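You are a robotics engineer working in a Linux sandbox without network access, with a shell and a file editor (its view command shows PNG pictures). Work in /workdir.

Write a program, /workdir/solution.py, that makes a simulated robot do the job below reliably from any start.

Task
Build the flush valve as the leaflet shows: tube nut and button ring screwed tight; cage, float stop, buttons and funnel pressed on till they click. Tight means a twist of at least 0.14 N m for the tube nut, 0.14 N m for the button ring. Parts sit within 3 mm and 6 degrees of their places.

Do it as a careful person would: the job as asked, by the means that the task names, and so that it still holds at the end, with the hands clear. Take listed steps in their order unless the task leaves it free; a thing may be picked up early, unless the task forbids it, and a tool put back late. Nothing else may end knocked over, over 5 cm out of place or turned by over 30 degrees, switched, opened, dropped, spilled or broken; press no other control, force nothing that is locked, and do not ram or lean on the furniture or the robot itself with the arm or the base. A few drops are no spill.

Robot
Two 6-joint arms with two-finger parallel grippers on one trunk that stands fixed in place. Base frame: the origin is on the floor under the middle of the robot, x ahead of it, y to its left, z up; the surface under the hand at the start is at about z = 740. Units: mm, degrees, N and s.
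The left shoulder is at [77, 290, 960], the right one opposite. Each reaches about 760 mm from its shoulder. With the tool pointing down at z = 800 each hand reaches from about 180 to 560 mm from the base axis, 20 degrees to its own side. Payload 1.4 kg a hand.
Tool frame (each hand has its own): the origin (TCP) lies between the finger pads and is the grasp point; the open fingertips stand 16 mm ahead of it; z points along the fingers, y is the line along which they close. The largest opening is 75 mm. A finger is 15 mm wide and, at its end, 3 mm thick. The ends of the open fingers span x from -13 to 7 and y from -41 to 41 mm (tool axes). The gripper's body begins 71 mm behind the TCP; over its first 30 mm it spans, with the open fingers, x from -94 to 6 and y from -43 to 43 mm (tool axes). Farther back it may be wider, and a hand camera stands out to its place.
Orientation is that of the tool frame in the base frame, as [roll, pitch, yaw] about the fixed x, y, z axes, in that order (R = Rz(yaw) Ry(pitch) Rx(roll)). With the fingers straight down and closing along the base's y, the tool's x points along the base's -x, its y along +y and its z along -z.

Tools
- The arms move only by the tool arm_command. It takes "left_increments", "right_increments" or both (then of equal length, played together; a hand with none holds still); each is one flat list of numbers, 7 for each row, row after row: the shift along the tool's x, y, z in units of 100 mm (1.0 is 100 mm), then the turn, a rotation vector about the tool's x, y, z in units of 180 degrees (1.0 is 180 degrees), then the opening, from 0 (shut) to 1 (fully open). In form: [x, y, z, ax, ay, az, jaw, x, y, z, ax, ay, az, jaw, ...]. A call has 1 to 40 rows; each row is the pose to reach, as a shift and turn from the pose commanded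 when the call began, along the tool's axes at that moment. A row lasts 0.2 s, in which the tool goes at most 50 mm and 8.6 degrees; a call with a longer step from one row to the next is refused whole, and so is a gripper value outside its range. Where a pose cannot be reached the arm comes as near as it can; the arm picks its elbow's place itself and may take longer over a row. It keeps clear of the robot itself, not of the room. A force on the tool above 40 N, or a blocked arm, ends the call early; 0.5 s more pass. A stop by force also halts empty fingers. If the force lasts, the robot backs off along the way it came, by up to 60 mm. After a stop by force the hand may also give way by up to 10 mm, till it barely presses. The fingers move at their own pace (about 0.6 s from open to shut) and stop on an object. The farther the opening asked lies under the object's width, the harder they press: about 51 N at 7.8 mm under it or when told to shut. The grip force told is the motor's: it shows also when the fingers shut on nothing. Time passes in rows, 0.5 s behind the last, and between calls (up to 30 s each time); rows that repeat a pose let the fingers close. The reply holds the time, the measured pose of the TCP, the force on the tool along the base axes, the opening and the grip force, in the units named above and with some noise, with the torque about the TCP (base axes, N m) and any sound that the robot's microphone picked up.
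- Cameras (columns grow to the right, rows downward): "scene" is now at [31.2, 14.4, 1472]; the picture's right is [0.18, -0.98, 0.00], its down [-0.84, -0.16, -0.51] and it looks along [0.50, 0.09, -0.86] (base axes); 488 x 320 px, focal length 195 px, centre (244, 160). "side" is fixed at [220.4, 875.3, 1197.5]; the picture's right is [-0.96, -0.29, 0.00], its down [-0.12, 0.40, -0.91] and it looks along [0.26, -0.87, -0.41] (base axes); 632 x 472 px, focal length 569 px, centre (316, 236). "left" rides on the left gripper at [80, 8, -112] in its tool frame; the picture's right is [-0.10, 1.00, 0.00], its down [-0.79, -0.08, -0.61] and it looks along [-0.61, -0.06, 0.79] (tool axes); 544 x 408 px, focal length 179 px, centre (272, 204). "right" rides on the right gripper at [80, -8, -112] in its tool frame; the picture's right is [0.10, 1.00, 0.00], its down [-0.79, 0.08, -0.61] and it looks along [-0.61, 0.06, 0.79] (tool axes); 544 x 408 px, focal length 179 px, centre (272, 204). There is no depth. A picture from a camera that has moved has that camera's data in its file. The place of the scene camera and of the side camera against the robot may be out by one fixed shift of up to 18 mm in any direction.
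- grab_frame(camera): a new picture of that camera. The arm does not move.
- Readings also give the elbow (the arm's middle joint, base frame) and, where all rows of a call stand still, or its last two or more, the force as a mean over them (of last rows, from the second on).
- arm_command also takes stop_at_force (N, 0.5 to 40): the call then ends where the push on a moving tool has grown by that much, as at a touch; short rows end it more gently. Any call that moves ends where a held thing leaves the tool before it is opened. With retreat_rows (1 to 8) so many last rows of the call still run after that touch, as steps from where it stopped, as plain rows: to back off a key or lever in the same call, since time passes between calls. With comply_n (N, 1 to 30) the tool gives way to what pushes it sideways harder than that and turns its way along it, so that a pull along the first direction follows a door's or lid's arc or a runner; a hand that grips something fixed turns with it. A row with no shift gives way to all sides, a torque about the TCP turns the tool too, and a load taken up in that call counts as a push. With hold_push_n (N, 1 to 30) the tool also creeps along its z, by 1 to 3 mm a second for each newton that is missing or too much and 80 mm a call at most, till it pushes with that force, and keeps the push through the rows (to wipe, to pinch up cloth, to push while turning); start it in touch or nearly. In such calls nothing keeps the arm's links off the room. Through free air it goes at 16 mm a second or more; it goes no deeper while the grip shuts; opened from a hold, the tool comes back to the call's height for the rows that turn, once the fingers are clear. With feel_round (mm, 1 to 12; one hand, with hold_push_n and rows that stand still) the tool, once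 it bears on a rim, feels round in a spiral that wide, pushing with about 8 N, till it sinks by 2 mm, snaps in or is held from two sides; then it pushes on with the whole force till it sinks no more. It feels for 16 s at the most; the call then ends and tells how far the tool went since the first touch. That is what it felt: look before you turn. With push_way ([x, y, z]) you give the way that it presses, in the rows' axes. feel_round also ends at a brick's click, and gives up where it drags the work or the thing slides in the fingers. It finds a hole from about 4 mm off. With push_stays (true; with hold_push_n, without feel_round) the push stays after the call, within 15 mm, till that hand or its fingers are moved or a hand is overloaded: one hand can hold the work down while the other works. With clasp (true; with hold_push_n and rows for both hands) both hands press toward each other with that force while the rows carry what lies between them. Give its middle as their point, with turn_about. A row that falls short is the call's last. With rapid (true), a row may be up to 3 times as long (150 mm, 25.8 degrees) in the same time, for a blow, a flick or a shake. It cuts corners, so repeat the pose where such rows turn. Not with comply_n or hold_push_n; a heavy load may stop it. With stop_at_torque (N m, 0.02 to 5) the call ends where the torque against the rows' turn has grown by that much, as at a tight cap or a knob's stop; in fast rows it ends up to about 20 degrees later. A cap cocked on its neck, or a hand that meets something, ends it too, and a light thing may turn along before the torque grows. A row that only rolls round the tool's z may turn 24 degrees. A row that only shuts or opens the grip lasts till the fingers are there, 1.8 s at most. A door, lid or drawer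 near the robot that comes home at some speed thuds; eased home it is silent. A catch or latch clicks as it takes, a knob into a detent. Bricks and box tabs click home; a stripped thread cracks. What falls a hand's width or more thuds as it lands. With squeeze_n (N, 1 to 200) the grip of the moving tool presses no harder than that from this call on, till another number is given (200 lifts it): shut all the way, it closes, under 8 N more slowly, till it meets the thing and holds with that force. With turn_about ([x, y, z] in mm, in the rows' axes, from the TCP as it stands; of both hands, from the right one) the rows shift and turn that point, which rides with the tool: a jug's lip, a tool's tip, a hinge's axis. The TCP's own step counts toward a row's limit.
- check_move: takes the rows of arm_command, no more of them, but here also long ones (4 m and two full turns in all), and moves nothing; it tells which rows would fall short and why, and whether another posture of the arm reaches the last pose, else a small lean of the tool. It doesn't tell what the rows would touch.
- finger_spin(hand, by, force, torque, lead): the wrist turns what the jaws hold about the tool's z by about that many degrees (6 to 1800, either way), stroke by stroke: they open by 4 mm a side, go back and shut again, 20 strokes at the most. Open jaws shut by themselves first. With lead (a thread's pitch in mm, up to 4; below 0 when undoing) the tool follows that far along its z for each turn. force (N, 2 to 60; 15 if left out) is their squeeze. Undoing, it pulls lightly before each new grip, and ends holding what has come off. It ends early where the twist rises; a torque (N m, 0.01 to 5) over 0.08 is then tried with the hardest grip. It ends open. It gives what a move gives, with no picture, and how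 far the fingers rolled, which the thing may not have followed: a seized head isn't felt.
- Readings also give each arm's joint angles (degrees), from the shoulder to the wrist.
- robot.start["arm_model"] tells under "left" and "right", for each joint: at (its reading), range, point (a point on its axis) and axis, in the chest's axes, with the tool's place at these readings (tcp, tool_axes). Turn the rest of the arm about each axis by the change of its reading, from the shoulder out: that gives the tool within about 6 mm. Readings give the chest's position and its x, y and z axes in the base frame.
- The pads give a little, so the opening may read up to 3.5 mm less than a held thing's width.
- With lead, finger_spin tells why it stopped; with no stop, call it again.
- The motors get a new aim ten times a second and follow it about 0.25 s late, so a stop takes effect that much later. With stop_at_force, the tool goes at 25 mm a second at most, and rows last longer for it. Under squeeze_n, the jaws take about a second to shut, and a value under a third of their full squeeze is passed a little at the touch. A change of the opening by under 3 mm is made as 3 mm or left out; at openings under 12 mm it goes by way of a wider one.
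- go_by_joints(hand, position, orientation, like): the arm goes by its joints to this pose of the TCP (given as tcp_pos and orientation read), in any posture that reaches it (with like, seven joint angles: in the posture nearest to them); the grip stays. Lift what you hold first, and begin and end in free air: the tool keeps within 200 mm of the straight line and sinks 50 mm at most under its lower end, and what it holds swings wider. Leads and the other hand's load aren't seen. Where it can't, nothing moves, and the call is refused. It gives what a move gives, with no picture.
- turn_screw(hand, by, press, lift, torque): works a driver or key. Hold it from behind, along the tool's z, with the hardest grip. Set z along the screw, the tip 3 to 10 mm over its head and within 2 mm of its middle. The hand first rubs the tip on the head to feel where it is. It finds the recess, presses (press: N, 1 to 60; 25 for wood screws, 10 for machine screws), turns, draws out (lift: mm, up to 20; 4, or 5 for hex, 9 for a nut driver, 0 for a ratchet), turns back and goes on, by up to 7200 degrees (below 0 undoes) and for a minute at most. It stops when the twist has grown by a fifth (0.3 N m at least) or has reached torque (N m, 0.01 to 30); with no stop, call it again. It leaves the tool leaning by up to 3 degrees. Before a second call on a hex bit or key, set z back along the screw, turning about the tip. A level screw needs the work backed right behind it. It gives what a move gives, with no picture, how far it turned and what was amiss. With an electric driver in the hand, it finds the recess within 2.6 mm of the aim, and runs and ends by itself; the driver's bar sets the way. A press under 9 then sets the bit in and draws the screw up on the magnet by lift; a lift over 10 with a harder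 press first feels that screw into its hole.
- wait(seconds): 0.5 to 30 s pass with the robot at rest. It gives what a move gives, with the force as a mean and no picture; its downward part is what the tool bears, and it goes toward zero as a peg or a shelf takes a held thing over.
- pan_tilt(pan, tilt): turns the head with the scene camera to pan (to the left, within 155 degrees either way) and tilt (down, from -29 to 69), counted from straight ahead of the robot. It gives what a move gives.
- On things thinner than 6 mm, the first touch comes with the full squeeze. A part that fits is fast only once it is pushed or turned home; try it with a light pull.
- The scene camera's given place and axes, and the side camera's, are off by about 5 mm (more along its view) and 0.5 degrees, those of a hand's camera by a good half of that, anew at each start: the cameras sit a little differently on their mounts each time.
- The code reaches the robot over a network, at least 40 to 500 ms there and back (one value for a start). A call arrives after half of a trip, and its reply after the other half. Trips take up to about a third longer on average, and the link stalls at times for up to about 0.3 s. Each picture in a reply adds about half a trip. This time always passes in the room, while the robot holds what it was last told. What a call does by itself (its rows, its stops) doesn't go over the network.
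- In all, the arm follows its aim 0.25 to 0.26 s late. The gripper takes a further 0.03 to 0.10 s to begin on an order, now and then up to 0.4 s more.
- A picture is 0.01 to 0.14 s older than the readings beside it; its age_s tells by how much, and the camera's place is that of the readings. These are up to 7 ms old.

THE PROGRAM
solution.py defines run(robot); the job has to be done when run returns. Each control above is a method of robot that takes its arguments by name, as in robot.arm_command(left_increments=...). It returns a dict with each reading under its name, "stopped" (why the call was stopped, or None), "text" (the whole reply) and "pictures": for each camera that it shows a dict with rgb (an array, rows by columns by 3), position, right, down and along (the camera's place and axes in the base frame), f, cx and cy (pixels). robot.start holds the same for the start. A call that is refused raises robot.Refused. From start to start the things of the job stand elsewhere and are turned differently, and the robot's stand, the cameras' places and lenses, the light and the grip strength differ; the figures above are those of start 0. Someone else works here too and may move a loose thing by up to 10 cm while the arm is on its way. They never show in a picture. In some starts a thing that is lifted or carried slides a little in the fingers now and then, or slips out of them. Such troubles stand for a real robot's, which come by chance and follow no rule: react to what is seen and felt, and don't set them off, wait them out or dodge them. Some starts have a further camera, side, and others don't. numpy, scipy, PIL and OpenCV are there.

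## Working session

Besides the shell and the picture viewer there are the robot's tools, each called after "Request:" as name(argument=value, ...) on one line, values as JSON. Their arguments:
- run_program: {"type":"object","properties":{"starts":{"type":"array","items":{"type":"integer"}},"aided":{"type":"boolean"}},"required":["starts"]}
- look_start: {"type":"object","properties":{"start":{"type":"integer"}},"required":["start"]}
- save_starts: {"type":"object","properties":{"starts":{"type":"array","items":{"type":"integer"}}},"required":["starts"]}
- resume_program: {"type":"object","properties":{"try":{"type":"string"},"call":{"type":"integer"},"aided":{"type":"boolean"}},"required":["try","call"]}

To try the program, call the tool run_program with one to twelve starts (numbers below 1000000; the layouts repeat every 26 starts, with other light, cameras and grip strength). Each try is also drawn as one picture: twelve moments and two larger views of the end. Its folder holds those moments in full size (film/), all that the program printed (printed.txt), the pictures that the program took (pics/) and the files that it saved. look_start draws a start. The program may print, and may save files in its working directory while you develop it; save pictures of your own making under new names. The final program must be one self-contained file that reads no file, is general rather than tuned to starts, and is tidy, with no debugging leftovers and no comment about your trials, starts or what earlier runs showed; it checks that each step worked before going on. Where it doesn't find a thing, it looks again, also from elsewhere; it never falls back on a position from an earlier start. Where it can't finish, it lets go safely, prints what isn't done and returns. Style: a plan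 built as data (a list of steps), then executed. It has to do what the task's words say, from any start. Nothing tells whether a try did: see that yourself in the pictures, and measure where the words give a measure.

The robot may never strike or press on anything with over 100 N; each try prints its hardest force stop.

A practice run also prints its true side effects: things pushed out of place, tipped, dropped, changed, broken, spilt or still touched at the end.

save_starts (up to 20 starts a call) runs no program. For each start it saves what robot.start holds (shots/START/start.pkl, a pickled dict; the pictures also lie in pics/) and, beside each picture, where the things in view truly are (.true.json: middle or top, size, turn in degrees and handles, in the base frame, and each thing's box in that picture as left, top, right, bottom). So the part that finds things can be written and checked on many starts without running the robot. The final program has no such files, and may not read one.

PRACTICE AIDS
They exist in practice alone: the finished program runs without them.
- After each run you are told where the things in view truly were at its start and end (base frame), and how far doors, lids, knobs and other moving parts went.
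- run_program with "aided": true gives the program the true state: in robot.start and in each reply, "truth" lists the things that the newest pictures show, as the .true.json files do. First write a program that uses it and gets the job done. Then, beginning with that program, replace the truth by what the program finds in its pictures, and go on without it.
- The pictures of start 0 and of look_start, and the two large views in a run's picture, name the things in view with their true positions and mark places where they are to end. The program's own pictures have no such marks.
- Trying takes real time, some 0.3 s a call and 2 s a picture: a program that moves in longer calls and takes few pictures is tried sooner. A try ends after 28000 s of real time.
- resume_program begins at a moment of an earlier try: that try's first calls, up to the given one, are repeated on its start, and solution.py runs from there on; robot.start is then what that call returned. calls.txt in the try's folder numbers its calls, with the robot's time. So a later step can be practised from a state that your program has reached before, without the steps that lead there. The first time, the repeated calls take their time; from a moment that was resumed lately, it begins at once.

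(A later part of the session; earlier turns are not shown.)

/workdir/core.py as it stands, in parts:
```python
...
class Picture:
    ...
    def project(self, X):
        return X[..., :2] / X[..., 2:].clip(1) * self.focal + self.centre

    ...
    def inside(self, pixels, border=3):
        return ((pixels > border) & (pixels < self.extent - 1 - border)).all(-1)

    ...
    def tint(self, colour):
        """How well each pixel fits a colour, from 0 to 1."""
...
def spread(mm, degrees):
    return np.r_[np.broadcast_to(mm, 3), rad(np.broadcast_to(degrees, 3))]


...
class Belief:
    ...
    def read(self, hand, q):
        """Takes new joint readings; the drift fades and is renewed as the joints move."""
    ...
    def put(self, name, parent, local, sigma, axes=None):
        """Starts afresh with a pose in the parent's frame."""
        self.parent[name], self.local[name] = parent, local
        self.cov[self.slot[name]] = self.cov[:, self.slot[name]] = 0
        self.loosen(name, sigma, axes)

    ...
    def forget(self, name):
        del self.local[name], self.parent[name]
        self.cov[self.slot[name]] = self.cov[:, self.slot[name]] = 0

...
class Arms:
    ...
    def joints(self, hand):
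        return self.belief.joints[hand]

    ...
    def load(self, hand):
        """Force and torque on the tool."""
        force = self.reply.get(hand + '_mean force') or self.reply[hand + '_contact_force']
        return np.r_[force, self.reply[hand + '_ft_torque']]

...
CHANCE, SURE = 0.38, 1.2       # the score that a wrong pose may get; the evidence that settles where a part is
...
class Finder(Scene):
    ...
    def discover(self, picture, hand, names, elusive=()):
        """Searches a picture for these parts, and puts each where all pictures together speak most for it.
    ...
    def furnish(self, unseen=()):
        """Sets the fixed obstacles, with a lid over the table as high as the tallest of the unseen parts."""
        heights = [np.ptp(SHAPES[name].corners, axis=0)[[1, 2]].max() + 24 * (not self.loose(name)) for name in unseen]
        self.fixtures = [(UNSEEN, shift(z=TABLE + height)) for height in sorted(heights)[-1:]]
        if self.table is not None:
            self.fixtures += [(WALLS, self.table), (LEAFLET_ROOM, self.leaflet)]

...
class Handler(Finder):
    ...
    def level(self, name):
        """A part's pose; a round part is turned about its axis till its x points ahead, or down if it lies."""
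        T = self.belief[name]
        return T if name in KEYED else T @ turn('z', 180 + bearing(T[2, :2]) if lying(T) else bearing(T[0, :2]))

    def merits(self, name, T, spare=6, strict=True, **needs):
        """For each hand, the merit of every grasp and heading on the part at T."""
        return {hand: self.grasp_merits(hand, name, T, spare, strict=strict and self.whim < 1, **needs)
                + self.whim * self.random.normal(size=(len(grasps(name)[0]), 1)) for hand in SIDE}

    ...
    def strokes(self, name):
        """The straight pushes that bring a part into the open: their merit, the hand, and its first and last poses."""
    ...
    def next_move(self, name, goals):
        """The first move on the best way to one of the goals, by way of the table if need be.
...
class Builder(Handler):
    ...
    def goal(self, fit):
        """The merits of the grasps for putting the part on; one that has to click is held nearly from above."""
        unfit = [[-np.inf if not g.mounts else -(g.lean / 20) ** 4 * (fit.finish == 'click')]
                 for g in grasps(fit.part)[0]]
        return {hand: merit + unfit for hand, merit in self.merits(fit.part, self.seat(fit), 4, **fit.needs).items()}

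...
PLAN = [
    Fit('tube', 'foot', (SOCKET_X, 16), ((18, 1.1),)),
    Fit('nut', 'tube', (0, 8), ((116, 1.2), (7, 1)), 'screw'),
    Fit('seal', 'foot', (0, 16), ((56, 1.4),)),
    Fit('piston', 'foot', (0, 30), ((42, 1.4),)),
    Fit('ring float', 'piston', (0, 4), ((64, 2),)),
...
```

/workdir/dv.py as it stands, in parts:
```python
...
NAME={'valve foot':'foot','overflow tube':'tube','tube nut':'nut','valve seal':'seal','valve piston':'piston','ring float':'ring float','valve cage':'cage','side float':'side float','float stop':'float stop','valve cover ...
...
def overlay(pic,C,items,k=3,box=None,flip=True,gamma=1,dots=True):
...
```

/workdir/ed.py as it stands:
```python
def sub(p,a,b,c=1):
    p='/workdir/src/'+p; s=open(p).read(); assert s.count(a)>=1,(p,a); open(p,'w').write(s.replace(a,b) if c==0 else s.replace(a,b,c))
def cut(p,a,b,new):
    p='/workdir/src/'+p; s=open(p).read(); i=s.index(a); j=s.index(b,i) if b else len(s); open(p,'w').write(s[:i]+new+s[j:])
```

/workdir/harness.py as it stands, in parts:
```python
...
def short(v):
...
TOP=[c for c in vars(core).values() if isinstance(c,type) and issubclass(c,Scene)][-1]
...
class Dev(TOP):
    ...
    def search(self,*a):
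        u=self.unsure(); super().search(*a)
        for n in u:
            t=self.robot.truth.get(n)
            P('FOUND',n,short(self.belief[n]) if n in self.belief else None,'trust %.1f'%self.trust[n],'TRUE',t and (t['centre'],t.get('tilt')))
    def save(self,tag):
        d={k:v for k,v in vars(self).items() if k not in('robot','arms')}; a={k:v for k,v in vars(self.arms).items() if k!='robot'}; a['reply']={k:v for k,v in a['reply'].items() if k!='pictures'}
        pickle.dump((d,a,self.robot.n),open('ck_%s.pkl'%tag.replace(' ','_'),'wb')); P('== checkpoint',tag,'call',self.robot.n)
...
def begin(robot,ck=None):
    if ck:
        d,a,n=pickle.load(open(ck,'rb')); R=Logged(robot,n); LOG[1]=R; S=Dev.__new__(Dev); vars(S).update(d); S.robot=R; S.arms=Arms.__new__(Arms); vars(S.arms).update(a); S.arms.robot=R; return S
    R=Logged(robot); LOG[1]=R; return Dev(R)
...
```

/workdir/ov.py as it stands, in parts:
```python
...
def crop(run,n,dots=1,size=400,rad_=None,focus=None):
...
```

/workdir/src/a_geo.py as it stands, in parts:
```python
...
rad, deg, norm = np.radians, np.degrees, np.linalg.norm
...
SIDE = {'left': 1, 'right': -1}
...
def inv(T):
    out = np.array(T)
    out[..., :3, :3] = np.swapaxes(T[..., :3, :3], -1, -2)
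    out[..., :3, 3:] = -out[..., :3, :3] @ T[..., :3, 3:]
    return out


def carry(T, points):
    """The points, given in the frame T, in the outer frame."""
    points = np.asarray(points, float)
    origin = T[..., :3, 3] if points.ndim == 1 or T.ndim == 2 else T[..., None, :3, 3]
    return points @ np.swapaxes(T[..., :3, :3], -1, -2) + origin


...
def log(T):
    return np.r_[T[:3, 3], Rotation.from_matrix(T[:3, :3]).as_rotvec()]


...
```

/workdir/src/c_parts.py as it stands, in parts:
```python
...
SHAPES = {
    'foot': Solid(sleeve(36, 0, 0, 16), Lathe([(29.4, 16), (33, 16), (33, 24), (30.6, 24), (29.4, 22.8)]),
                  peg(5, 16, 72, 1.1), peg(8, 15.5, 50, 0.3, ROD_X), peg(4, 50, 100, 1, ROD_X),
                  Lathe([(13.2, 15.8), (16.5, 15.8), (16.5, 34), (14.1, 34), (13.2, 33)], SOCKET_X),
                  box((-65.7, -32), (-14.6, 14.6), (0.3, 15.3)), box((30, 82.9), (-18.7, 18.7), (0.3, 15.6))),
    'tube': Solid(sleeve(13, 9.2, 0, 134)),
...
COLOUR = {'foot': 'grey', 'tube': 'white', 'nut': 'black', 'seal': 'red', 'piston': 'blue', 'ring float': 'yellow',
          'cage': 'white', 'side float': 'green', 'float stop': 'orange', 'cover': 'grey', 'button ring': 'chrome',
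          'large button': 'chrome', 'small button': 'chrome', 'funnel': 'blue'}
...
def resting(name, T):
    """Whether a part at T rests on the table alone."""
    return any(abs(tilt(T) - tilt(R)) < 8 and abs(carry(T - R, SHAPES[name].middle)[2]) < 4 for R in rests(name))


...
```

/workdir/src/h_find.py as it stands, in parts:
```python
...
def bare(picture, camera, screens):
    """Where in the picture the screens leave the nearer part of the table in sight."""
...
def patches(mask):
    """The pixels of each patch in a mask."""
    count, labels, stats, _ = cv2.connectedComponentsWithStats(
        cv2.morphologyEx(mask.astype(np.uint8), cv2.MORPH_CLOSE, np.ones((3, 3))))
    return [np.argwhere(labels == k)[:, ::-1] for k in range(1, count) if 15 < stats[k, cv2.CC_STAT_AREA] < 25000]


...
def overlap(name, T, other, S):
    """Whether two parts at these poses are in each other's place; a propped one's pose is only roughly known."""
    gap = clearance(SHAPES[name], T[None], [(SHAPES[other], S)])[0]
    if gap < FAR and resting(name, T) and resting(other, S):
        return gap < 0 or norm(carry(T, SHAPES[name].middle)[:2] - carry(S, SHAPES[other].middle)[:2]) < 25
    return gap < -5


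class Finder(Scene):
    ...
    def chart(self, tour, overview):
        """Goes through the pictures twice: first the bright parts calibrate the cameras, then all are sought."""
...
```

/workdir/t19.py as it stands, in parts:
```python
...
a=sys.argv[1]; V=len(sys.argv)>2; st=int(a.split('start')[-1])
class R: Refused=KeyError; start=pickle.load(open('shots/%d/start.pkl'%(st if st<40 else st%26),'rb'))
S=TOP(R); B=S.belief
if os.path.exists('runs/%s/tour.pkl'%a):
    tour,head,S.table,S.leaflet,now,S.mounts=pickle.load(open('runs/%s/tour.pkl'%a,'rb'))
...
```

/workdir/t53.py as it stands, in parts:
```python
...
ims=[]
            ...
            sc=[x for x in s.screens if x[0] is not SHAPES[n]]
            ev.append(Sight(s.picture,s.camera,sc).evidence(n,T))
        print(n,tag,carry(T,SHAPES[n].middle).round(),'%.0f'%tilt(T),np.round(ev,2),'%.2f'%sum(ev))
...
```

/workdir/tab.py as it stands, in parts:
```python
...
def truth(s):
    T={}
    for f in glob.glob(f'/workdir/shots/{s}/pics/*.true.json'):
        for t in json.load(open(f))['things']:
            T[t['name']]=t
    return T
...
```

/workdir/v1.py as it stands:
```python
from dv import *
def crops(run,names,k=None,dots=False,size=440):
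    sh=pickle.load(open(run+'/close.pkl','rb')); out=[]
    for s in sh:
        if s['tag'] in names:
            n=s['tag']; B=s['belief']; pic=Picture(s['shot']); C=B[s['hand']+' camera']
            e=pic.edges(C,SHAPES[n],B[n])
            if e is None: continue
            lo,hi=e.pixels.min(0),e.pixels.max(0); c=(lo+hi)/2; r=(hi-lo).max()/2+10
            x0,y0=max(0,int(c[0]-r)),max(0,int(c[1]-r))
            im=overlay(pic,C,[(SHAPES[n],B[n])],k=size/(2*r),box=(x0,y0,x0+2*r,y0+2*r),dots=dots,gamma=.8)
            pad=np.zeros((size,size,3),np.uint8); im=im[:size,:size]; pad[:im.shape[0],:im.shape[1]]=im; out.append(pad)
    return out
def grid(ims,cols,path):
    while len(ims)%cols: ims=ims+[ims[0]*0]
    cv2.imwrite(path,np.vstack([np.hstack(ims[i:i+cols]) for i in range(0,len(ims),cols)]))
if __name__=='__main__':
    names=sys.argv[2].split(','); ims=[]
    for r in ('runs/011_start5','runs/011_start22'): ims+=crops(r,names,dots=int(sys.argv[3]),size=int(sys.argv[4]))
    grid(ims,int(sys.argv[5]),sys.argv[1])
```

```bash
cd /workdir && while pgrep -f t19.py >/dev/null && [ $((++i)) -lt 56 ]; do sleep 10; done; sed -e "s/('small button', [0-3], [0-9]*)//; s/WRONG \[\] //; s/missing \[\] //; s/ yaw.*//; s/[(')]//g" b_new.txt | tail -n +6
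```

```text
023_start8 cpu 76 unsure [small button, 0.6]
029_start52 cpu 64 unsure []
029_start53 cpu 84 unsure []
029_start54 cpu 82 unsure []
029_start55 cpu 86 unsure [tube, 1.0, nut, 1.0, small button, 0.4]
029_start57 cpu 69 unsure [tube, 0.6]
029_start58 cpu 78 unsure []
029_start61 cpu 67 unsure []
030_start63 cpu 75 unsure []
030_start62 cpu 85 unsure [tube, 0.7, nut, 1.1, seal, 0.7]
030_start64 cpu 69 unsure [piston, 0.9, cage, 0.9]
030_start65 cpu 73 unsure []
030_start67 cpu 77 unsure []
030_start68 cpu 71 unsure [cover, 1.1]
032_start56 cpu 66 unsure []
030_start69 cpu 79 unsure [large button, 1.0] WRONG [large button, 395, 0, ]
032_start70 cpu 78 unsure [seal, 1.1] WRONG [, funnel, 9, 0]
032_start72 cpu 76 unsure [foot, 1.1]
032_start73 cpu 65 unsure []
032_start75 cpu 70 unsure [] WRONG [foot, 5, 13, ]
032_start89 cpu 75 unsure []
032_start90 cpu 77 unsure [piston, 0.8, cage, 0.7, small button, 0.8]
033_start59 cpu 71 unsure [seal, 0.8, small button, 1.0]
033_start60 cpu 78 unsure []
033_start66 cpu 63 unsure [funnel, 1.2]
033_start71 cpu 92 unsure [button ring, 1.2, large button, 0.5]
033_start74 cpu 78 unsure [nut, 1.1, cage, 1.1]
033_start76 cpu 75 unsure []
033_start77 cpu 76 unsure [foot, 1.1]
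037_start111 cpu 82 unsure [tube, 0.0, seal, 1.0, small button, 1.1] WRONG [small button, 4, 176]
037_start112 cpu 86 unsure [small button, 1.2]
037_start113 cpu 78 unsure []
037_start114 cpu 87 unsure [tube, 0.6, nut, 0.8, seal, 0.7]
037_start115 cpu 85 unsure []
037_start116 cpu 79 unsure [piston, 0.8, cage, 1.1]
037_start117 cpu 70 unsure []
```

```bash
cd /workdir && sed -i 's/evidence(n,T))/evidence(n,T,CHANCE))/' t53.py && (python3 t53.py 030_start69 "large button" > t53.out &) ; cat > t57.py <<'E'
"""t57.py RUN name t0 nmax: replay the search pictures after time t0 through discover()"""
from harness import *
import re
from v1 import grid
run,name,ck,t0,nmax=sys.argv[1],sys.argv[2],sys.argv[3],float(sys.argv[4]),int(sys.argv[5])
class Refused(Exception): pass
class R: Refused=Refused; start=None
S=begin(R(),'runs/%s/ck_%s.pkl'%(run,ck)); S.__class__=TOP; B=S.belief
L=open('runs/%s/log.txt'%run).read().split('\n'); calls=[]
for a,b in zip(L,L[1:]+['']):
    m=re.search(r'look . #(\d+)',a)
    if m: last=int(m[1])
    if ' unsure' in a and float(a.split()[0])>t0: calls.append(last)
first=True; ims=[]
for k,n in enumerate(calls[:nmax]):
    d=pickle.load(open('runs/%s/ov/%04d.pkl'%(run,n),'rb'))
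    if first:
        S.belief=B=d['before']; S.arms.belief=B; first=False; S.held={}
        if name in B: B.forget(name)
        S.trust={m:SURE+.5 for m in SHAPES}; S.trust[name]=0; S.album=[]; S.leads=[]
    for h in SIDE: B.read(h,d['before'].joints[h]); S.arms.reply[h+'_opening']=d['openings'][h]
    S.furnish([name]); t=time.process_time(); pic=Picture(d['shot'])
    S.discover(pic,d['hand'],[name],[name]*(k>=4))
    tr=d['truth'].get(name)
    print(n,'%.0fs'%(time.process_time()-t),len(S.leads),'trust %.2f'%S.trust[name],(carry(B[name],SHAPES[name].middle).round(),B[name][:3,2].round(2),resting(name,B[name])) if name in B else None,tr and (tr['centre'],tr['tilt']))
    if name in B:
        C=B[d['hand']+' camera']; X=carry(inv(C)@B[name],SHAPES[name].middle); c=pic.project(X); r=int(max(20,1.8*SHAPES[name].radius*pic.focal/max(X[2],50)))
        if pic.inside(c) and X[2]>50:
            x0,y0=[int(np.clip(c[i]-r,0,pic.extent[i]-2*r)) for i in (0,1)]
            im=overlay(pic,C,[(SHAPES[name],B[name])],k=100/r,box=(x0,y0,x0+2*r,y0+2*r),dots=1,gamma=.8); pad=np.zeros((200,200,3),np.uint8); im=im[:200,:200]; pad[:im.shape[0],:im.shape[1]]=im; ims.append(pad)
    if S.trust[name]>SURE: break
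if ims: grid(ims[-6:],6,'/workdir/v/c%s.png'%run[-3:])
E
python3 t57.py 037_start116 piston seal 1110 14; python3 t57.py 037_start117 seal nut 605 14;  python3 t57.py 037_start113 tube foot 158 8; cat t53.out
```

```text
710 1s 0 trust 0.00 None ([423.0, -55.0, 765.0], 90)
713 1s 2 trust 0.00 None ([423.0, -55.0, 765.0], 90)
716 1s 8 trust 0.00 None ([423.0, -55.0, 765.0], 90)
718 0s 7 trust 0.00 None ([423.0, -55.0, 765.0], 90)
720 3s 34 trust 1.77 (array([432., -57., 765.]), array([ 0.45, -0.89, -0.  ]), False) ([423.0, -55.0, 765.0], 90)
430 0s 0 trust 0.00 None ([381.0, 80.0, 764.0], 57)
433 0s 0 trust 0.00 None ([381.0, 80.0, 764.0], 57)
437 0s 0 trust 0.00 None ([381.0, 80.0, 764.0], 57)
439 0s 0 trust 0.00 None ([381.0, 80.0, 764.0], 57)
441 0s 0 trust 0.00 None ([381.0, 80.0, 764.0], 57)
443 6s 59 trust 0.07 (array([379.,  84., 765.]), array([0.82, 0.2 , 0.54]), False) ([381.0, 80.0, 764.0], 57)
445 1s 42 trust 0.94 (array([379.,  85., 764.]), array([0.82, 0.19, 0.54]), False) ([381.0, 80.0, 764.0], 57)
450 6s 86 trust 1.38 (array([379.,  85., 764.]), array([0.82, 0.2 , 0.54]), False) ([381.0, 80.0, 764.0], 57)
95 1s 7 trust 0.00 None ([375.0, -174.0, 753.0], 90)
100 1s 10 trust 0.00 None ([375.0, -174.0, 753.0], 90)
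102 0s 10 trust 0.00 None ([375.0, -174.0, 753.0], 90)
104 1s 13 trust 0.00 None ([375.0, -174.0, 753.0], 90)
107 3s 40 trust 0.00 None ([375.0, -174.0, 753.0], 90)
110 6s 36 trust 1.47 (array([ 362., -175.,  753.]), array([ 0.99, -0.16,  0.01]), True) ([375.0, -174.0, 753.0], 90)
```

```bash
cd /workdir && cat >> t57.py <<'E'
S.furnish(); S.whim=1; fit=[f for f in PLAN if f.part==name][0]
print('start merits',{h:round(float(m.max()),1) for h,m in S.merits(name,S.level(name)).items()})
L=sorted(S.strokes(name),key=lambda s:-s[0]); print(len(L),'strokes')
for w,h,a,b in L[:2]: print(round(w,1),h,short(a),carry(a,[2.5,0,16]).round(),(b-a)[:3,3].round())
S.whim=.4
try: print('move',short(S.next_move(name,[(None,S.goal(fit))])))
except Trouble as e: print(e)
E
python3 t57.py 037_start116 piston seal 1110 14 | tail -5; python3 t57.py 037_start117 seal nut 605 14 | tail -5;  python3 t57.py 037_start113 tube foot 158 8 | tail -5; cat t53.out; python3 -c "
from PIL import Image
m=Image.open('v/a.png'); m.crop((0,0,1040,260)).save('v/a.png')"
```

```text
start merits {'left': -5.9, 'right': -1.6}
65 strokes
-0.0 right T(450,-51,786;yaw -60 tilt 175) [450. -52. 770.] [-53. -14.   0.]
-0.8 right T(448,-46,786;yaw -60 tilt 175) [448. -47. 770.] [-48. -28.   0.]
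move (right,G(h50 l55),0.00,T(380,-315,740;yaw 0 tilt 0),False)
start merits {'left': 0.3, 'right': -inf}
23 strokes
7.3 left T(365,58,786;yaw 180 tilt 175) [364.  58. 770.] [28. 48.  0.]
4.9 left T(367,63,785;yaw 150 tilt 165) [361.  66. 770.] [39. 39.  0.]
move (left,G(h10 l40),0.00,None,True)
start merits {'left': 0.8, 'right': 0.2}
62 strokes
-2.0 right T(285,-174,768;yaw -90 tilt 175) [ 285. -175.  752.] [55.  0.  0.]
-2.0 right T(287,-176,778;yaw 120 tilt 175) [ 286. -175.  761.] [55.  0.  0.]
move (right,G(h40 l105),0.00,T(425,-67,753;yaw 90 tilt 90),False)
large button chosen [ 534. -392.  749.] 0 [0.   0.   0.11 0.06 0.07 0.   0.19 0.23 0.   0.14 0.1  0.1 ] 1.00
large button true [639. -11. 749.] 0 [0.15 0.19 0.   0.26 0.24 0.   0.   0.11 0.   0.08 0.19 0.  ] 1.23
```

View /workdir/v/a.png

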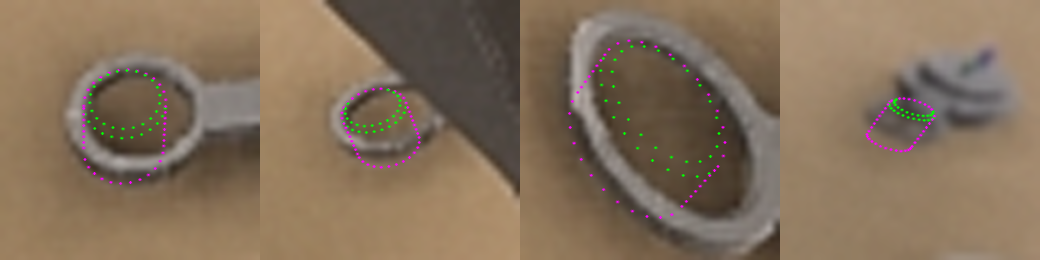

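```bash
cd /workdir && grep "FOUND\|unsure" runs/030_start69/log.txt | sed -n '24,34p' | cut -c1-150; sed -n '/^class Lathe/,/def distance/p;/^class Solid/,/def distance/p' src/b_solid.py
```

```text
  44.9   unsure large button:0.7
  78.4   unsure large button:0.9
  83.0   unsure large button:1.0
  90.6   unsure 
  90.6 FOUND large button T(537,-389,740;yaw 0 tilt 0) trust 1.2 TRUE ([633.0, -6.0, 749.0], 0)
 157.6   unsure tube:0.0X
 162.6   unsure tube:0.6
 167.2   unsure tube:0.9
 172.3   unsure tube:0.9
 176.2   unsure 
 176.2 FOUND tube T(588,-437,753;yaw 110 tilt 90) trust 1.2 TRUE ([648.0, -411.0, 753.0], 90)
class Lathe:
    """A turned body about an upright axis through (x, y); its profile of (radius, height) runs anticlockwise."""

    def __init__(self, profile, x=0.0, y=0.0):
        self.at, self.profile = np.array([x, y, 0.0]), np.array(profile, float)
        self.side = np.roll(self.profile, -1, 0) - self.profile
        self.normal = unit(self.side[:, ::-1] * [1, -1])
        (r, z), (dr, dz) = self.profile.T, self.side.T
        self.cones = np.c_[r, z, dr, np.where(abs(dz) > 1e-3, dz, 1e-3)][(r > 0) | (r + dr > 0)]
        self.bands = np.c_[np.maximum(r, r + dr), z, z + dz][dz > 0]
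        self.corners = np.array([self.at + [a * r.max(), b * r.max(), c]
                                 for a in (-1, 1) for b in (-1, 1) for c in (z.min(), z.max())])

    def distance(self, P):
class Solid:
    """Blocks and lathes that move as one, to be seen and kept clear of; give is the share by which it squashes."""

    def __init__(self, *pieces, give=0.0):
        self.pieces, self.give = pieces, give
        self.corners = np.vstack([p.corners for p in pieces])
        self.middle = (self.corners.min(0) + self.corners.max(0)) / 2
        self.radius = norm(self.corners - self.middle, axis=1).max()

    @cached_property
    def creases(self):
        return np.vstack([p.creases() for p in self.pieces])

    @cached_property
    def flanks(self):
        return np.vstack([np.zeros((0, 8))] + [p.flanks() for p in self.pieces if isinstance(p, Lathe)])

    @cached_property
    def skin(self):
        """Points on the surface, about 7 mm apart."""
        P = np.vstack([p.skin(7.0) for p in self.pieces])
        P = P[self.distance(P) > -1.5]
        return P[np.sort(np.unique((P / 6).round(), axis=0, return_index=True)[1])]

    @cached_property
    def extremes(self):
        P = np.vstack([p.corners if isinstance(p, Block) else p.creases()[:, :3] for p in self.pieces])
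        return P[ConvexHull(P).vertices]

    @cached_property
    def clusters(self):
        """The skin in equal groups, with a ball round each."""
        groups = [np.vstack([self.skin] + [p.corners for p in self.pieces if isinstance(p, Block)])]
        while len(groups[0]) > 30:
            ordered = [g[g[:, np.ptp(g, axis=0).argmax()].argsort()] for g in groups]
            groups = [half for g in ordered for half in (g[:(len(g) + 1) // 2], g[len(g) // 2:])]
        groups = np.array(groups)
        centres = (groups.min(1) + groups.max(1)) / 2
        return groups, centres, norm(groups - centres[:, None], axis=2).max(1)

    def distance(self, P):
```

```bash
cd /workdir && python3 - <<'E'
from ed import *
sub('h_find.py','''        return gap < 0 or norm(carry(T, SHAPES[name].middle)[:2] - carry(S, SHAPES[other].middle)[:2]) < 25
''','''        A, B = (carry(M, [piece.corners.mean(0) for piece in SHAPES[n].pieces]) for n, M in ((name, T), (other, S)))
        return gap < 0 or norm(A[:, None, :2] - B[:, :2], axis=2).min() < 22
''')
E
python3 -c "import dv"; cat > t58.py <<'E'
"""t58.py RUN name: per-picture leads of a part near its true place"""
from harness import *
a=sys.argv[1]; n=sys.argv[2]; st=int(a.split('start')[-1])
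class R: Refused=KeyError; start=pickle.load(open('shots/%d/start.pkl'%(st%26),'rb'))
S=TOP(R); B=S.belief
tour,head,S.table,S.leaflet,now,S.mounts=pickle.load(open('runs/%s/tour.pkl'%a,'rb'))
for h,m in S.mounts.items(): B.put(h+' camera',h,m,spread([2,2,5],.3),m); B.read(h,now[h])
tr={NAME[k]:t for k,t in tab.truth(st%26).items() if k in NAME}; c=np.array(tr[n]['centre'])
d=S.discover
def disc(p,h,names):
    d(p,h,names)
    if n in names:
        L=[l for l in S.leads if l.name==n and norm(carry(l.pose,SHAPES[n].middle)-c)<40]
        s=S.album[0]; px=p.project(carry(inv(s.camera),c+[6,-5,0])); m=(p.tint(COLOUR[n])>.5); fr=bare(p,s.camera,s.screens)
        pa=[(len(x),(x.mean(0)-px).round()) for x in patches(m&fr) if norm(x-px,axis=1).min()<12]
        print(h[0],px.round(),'trust %.2f'%S.trust[n],carry(B[n],SHAPES[n].middle).round() if n in B else None,[(round(float(l.weight),2),round(l.chance,2)) for l in L][:4],pa,'leaflet',S.leaflet[:2,3].round())
S.discover=disc
S.chart(tour,head)
E
python3 t58.py 030_start69 "large button"
```

```text
l [ 19. 192.] trust 0.06 [248. 500. 750.] [] [] leaflet [ 712. -209.]
l [109. 185.] trust 0.06 [248. 499. 750.] [] [(288, array([-17., -10.]))] leaflet [ 712. -209.]
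l [231. 259.] trust 0.06 [248. 499. 750.] [] [] leaflet [ 712. -209.]
l [225. 180.] trust 0.06 [248. 499. 750.] [] [(1274, array([-31.,   5.]))] leaflet [ 712. -209.]
l [276. 164.] trust 0.09 [247. 499. 750.] [] [(6790, array([-59., -14.]))] leaflet [ 712. -209.]
l [348. 243.] trust 0.09 [247. 499. 750.] [] [] leaflet [ 712. -209.]
r [558. 197.] trust 0.40 [ 535. -392.  749.] [] [] leaflet [ 712. -209.]
r [451. 189.] trust 0.09 [247. 499. 750.] [] [(2004, array([-30., -12.]))] leaflet [ 712. -209.]
r [330. 273.] trust 0.09 [247. 499. 750.] [] [] leaflet [ 712. -209.]
r [327. 191.] trust 0.09 [247. 500. 750.] [] [(2345, array([-44., -28.])), (230, array([12.,  8.]))] leaflet [ 712. -209.]
r [278. 169.] trust 0.09 [247. 500. 750.] [] [(877, array([ -6., -30.]))] leaflet [ 712. -209.]
r [217. 246.] trust 0.01 [247. 500. 750.] [] [] leaflet [ 712. -209.]
```

```bash
cd /workdir && ls | head -150 && wc -l src/*.py && df -h . | tail -1
```

```text
__pycache__
b_new.txt
bench.py
build.py
bv.py
core.py
dv.py
e1.py
ed.py
exp_all.py
exp_drop.py
exp_full.py
exp_grip.py
exp_probe.py
exp_resume.py
exp_screw.py
exp_seal.py
exp_small.py
exp_survey.py
fake.py
fit.pkl
fit.py
fit2.py
fk.sh
harness.py
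kin_test.py
lg.sh
lg2.sh
log.txt
mont.py
ov.py
pics
pm.py
probe.pkl
rp.py
rp2.py
runs
same.py
shots
sol_v1.py
solution.py
src
src_bak10
src_bak11
src_bak12
src_bak13
src_bak8
src_bak9
start0
t1.py
t10.py
t11.py
t12.py
t13.py
t14.py
t15.py
t16.py
t17.py
t18.py
t19.py
t2.py
t20.py
t21.py
t22.py
t23.py
t24.py
t25.py
t26.py
t27.py
t28.py
t29.py
t3.py
t30.py
t31.py
t32.py
t33.py
t34.py
t35.py
t36.py
t37.py
t38.py
t39.py
t4.py
t40.py
t41.py
t42.py
t43.py
t44.py
t45.py
t46.py
t47.py
t48.py
t49.py
t5.py
t50.py
t51.py
t52.py
t53.out
t53.py
t54.py
t55.py
t56.sh
t57.py
t58.py
t6.py
t7.py
t8.py
t9.py
tab.py
tfake.py
tr.py
v
v1.py
v2.py
xerr.py
xerr2.py
xfing.py
xfit.py
xlib.py
xmod.py
xvis.py
   161 src/a_geo.py
   255 src/b_solid.py
   132 src/c_parts.py
   193 src/d_picture.py
   261 src/e_belief.py
   162 src/f_arms.py
   283 src/g_scene.py
   431 src/h_find.py
   357 src/i_skills.py
   452 src/j_build.py
  2687 total
/dev/vda        252G   36G   46G  44% /
```

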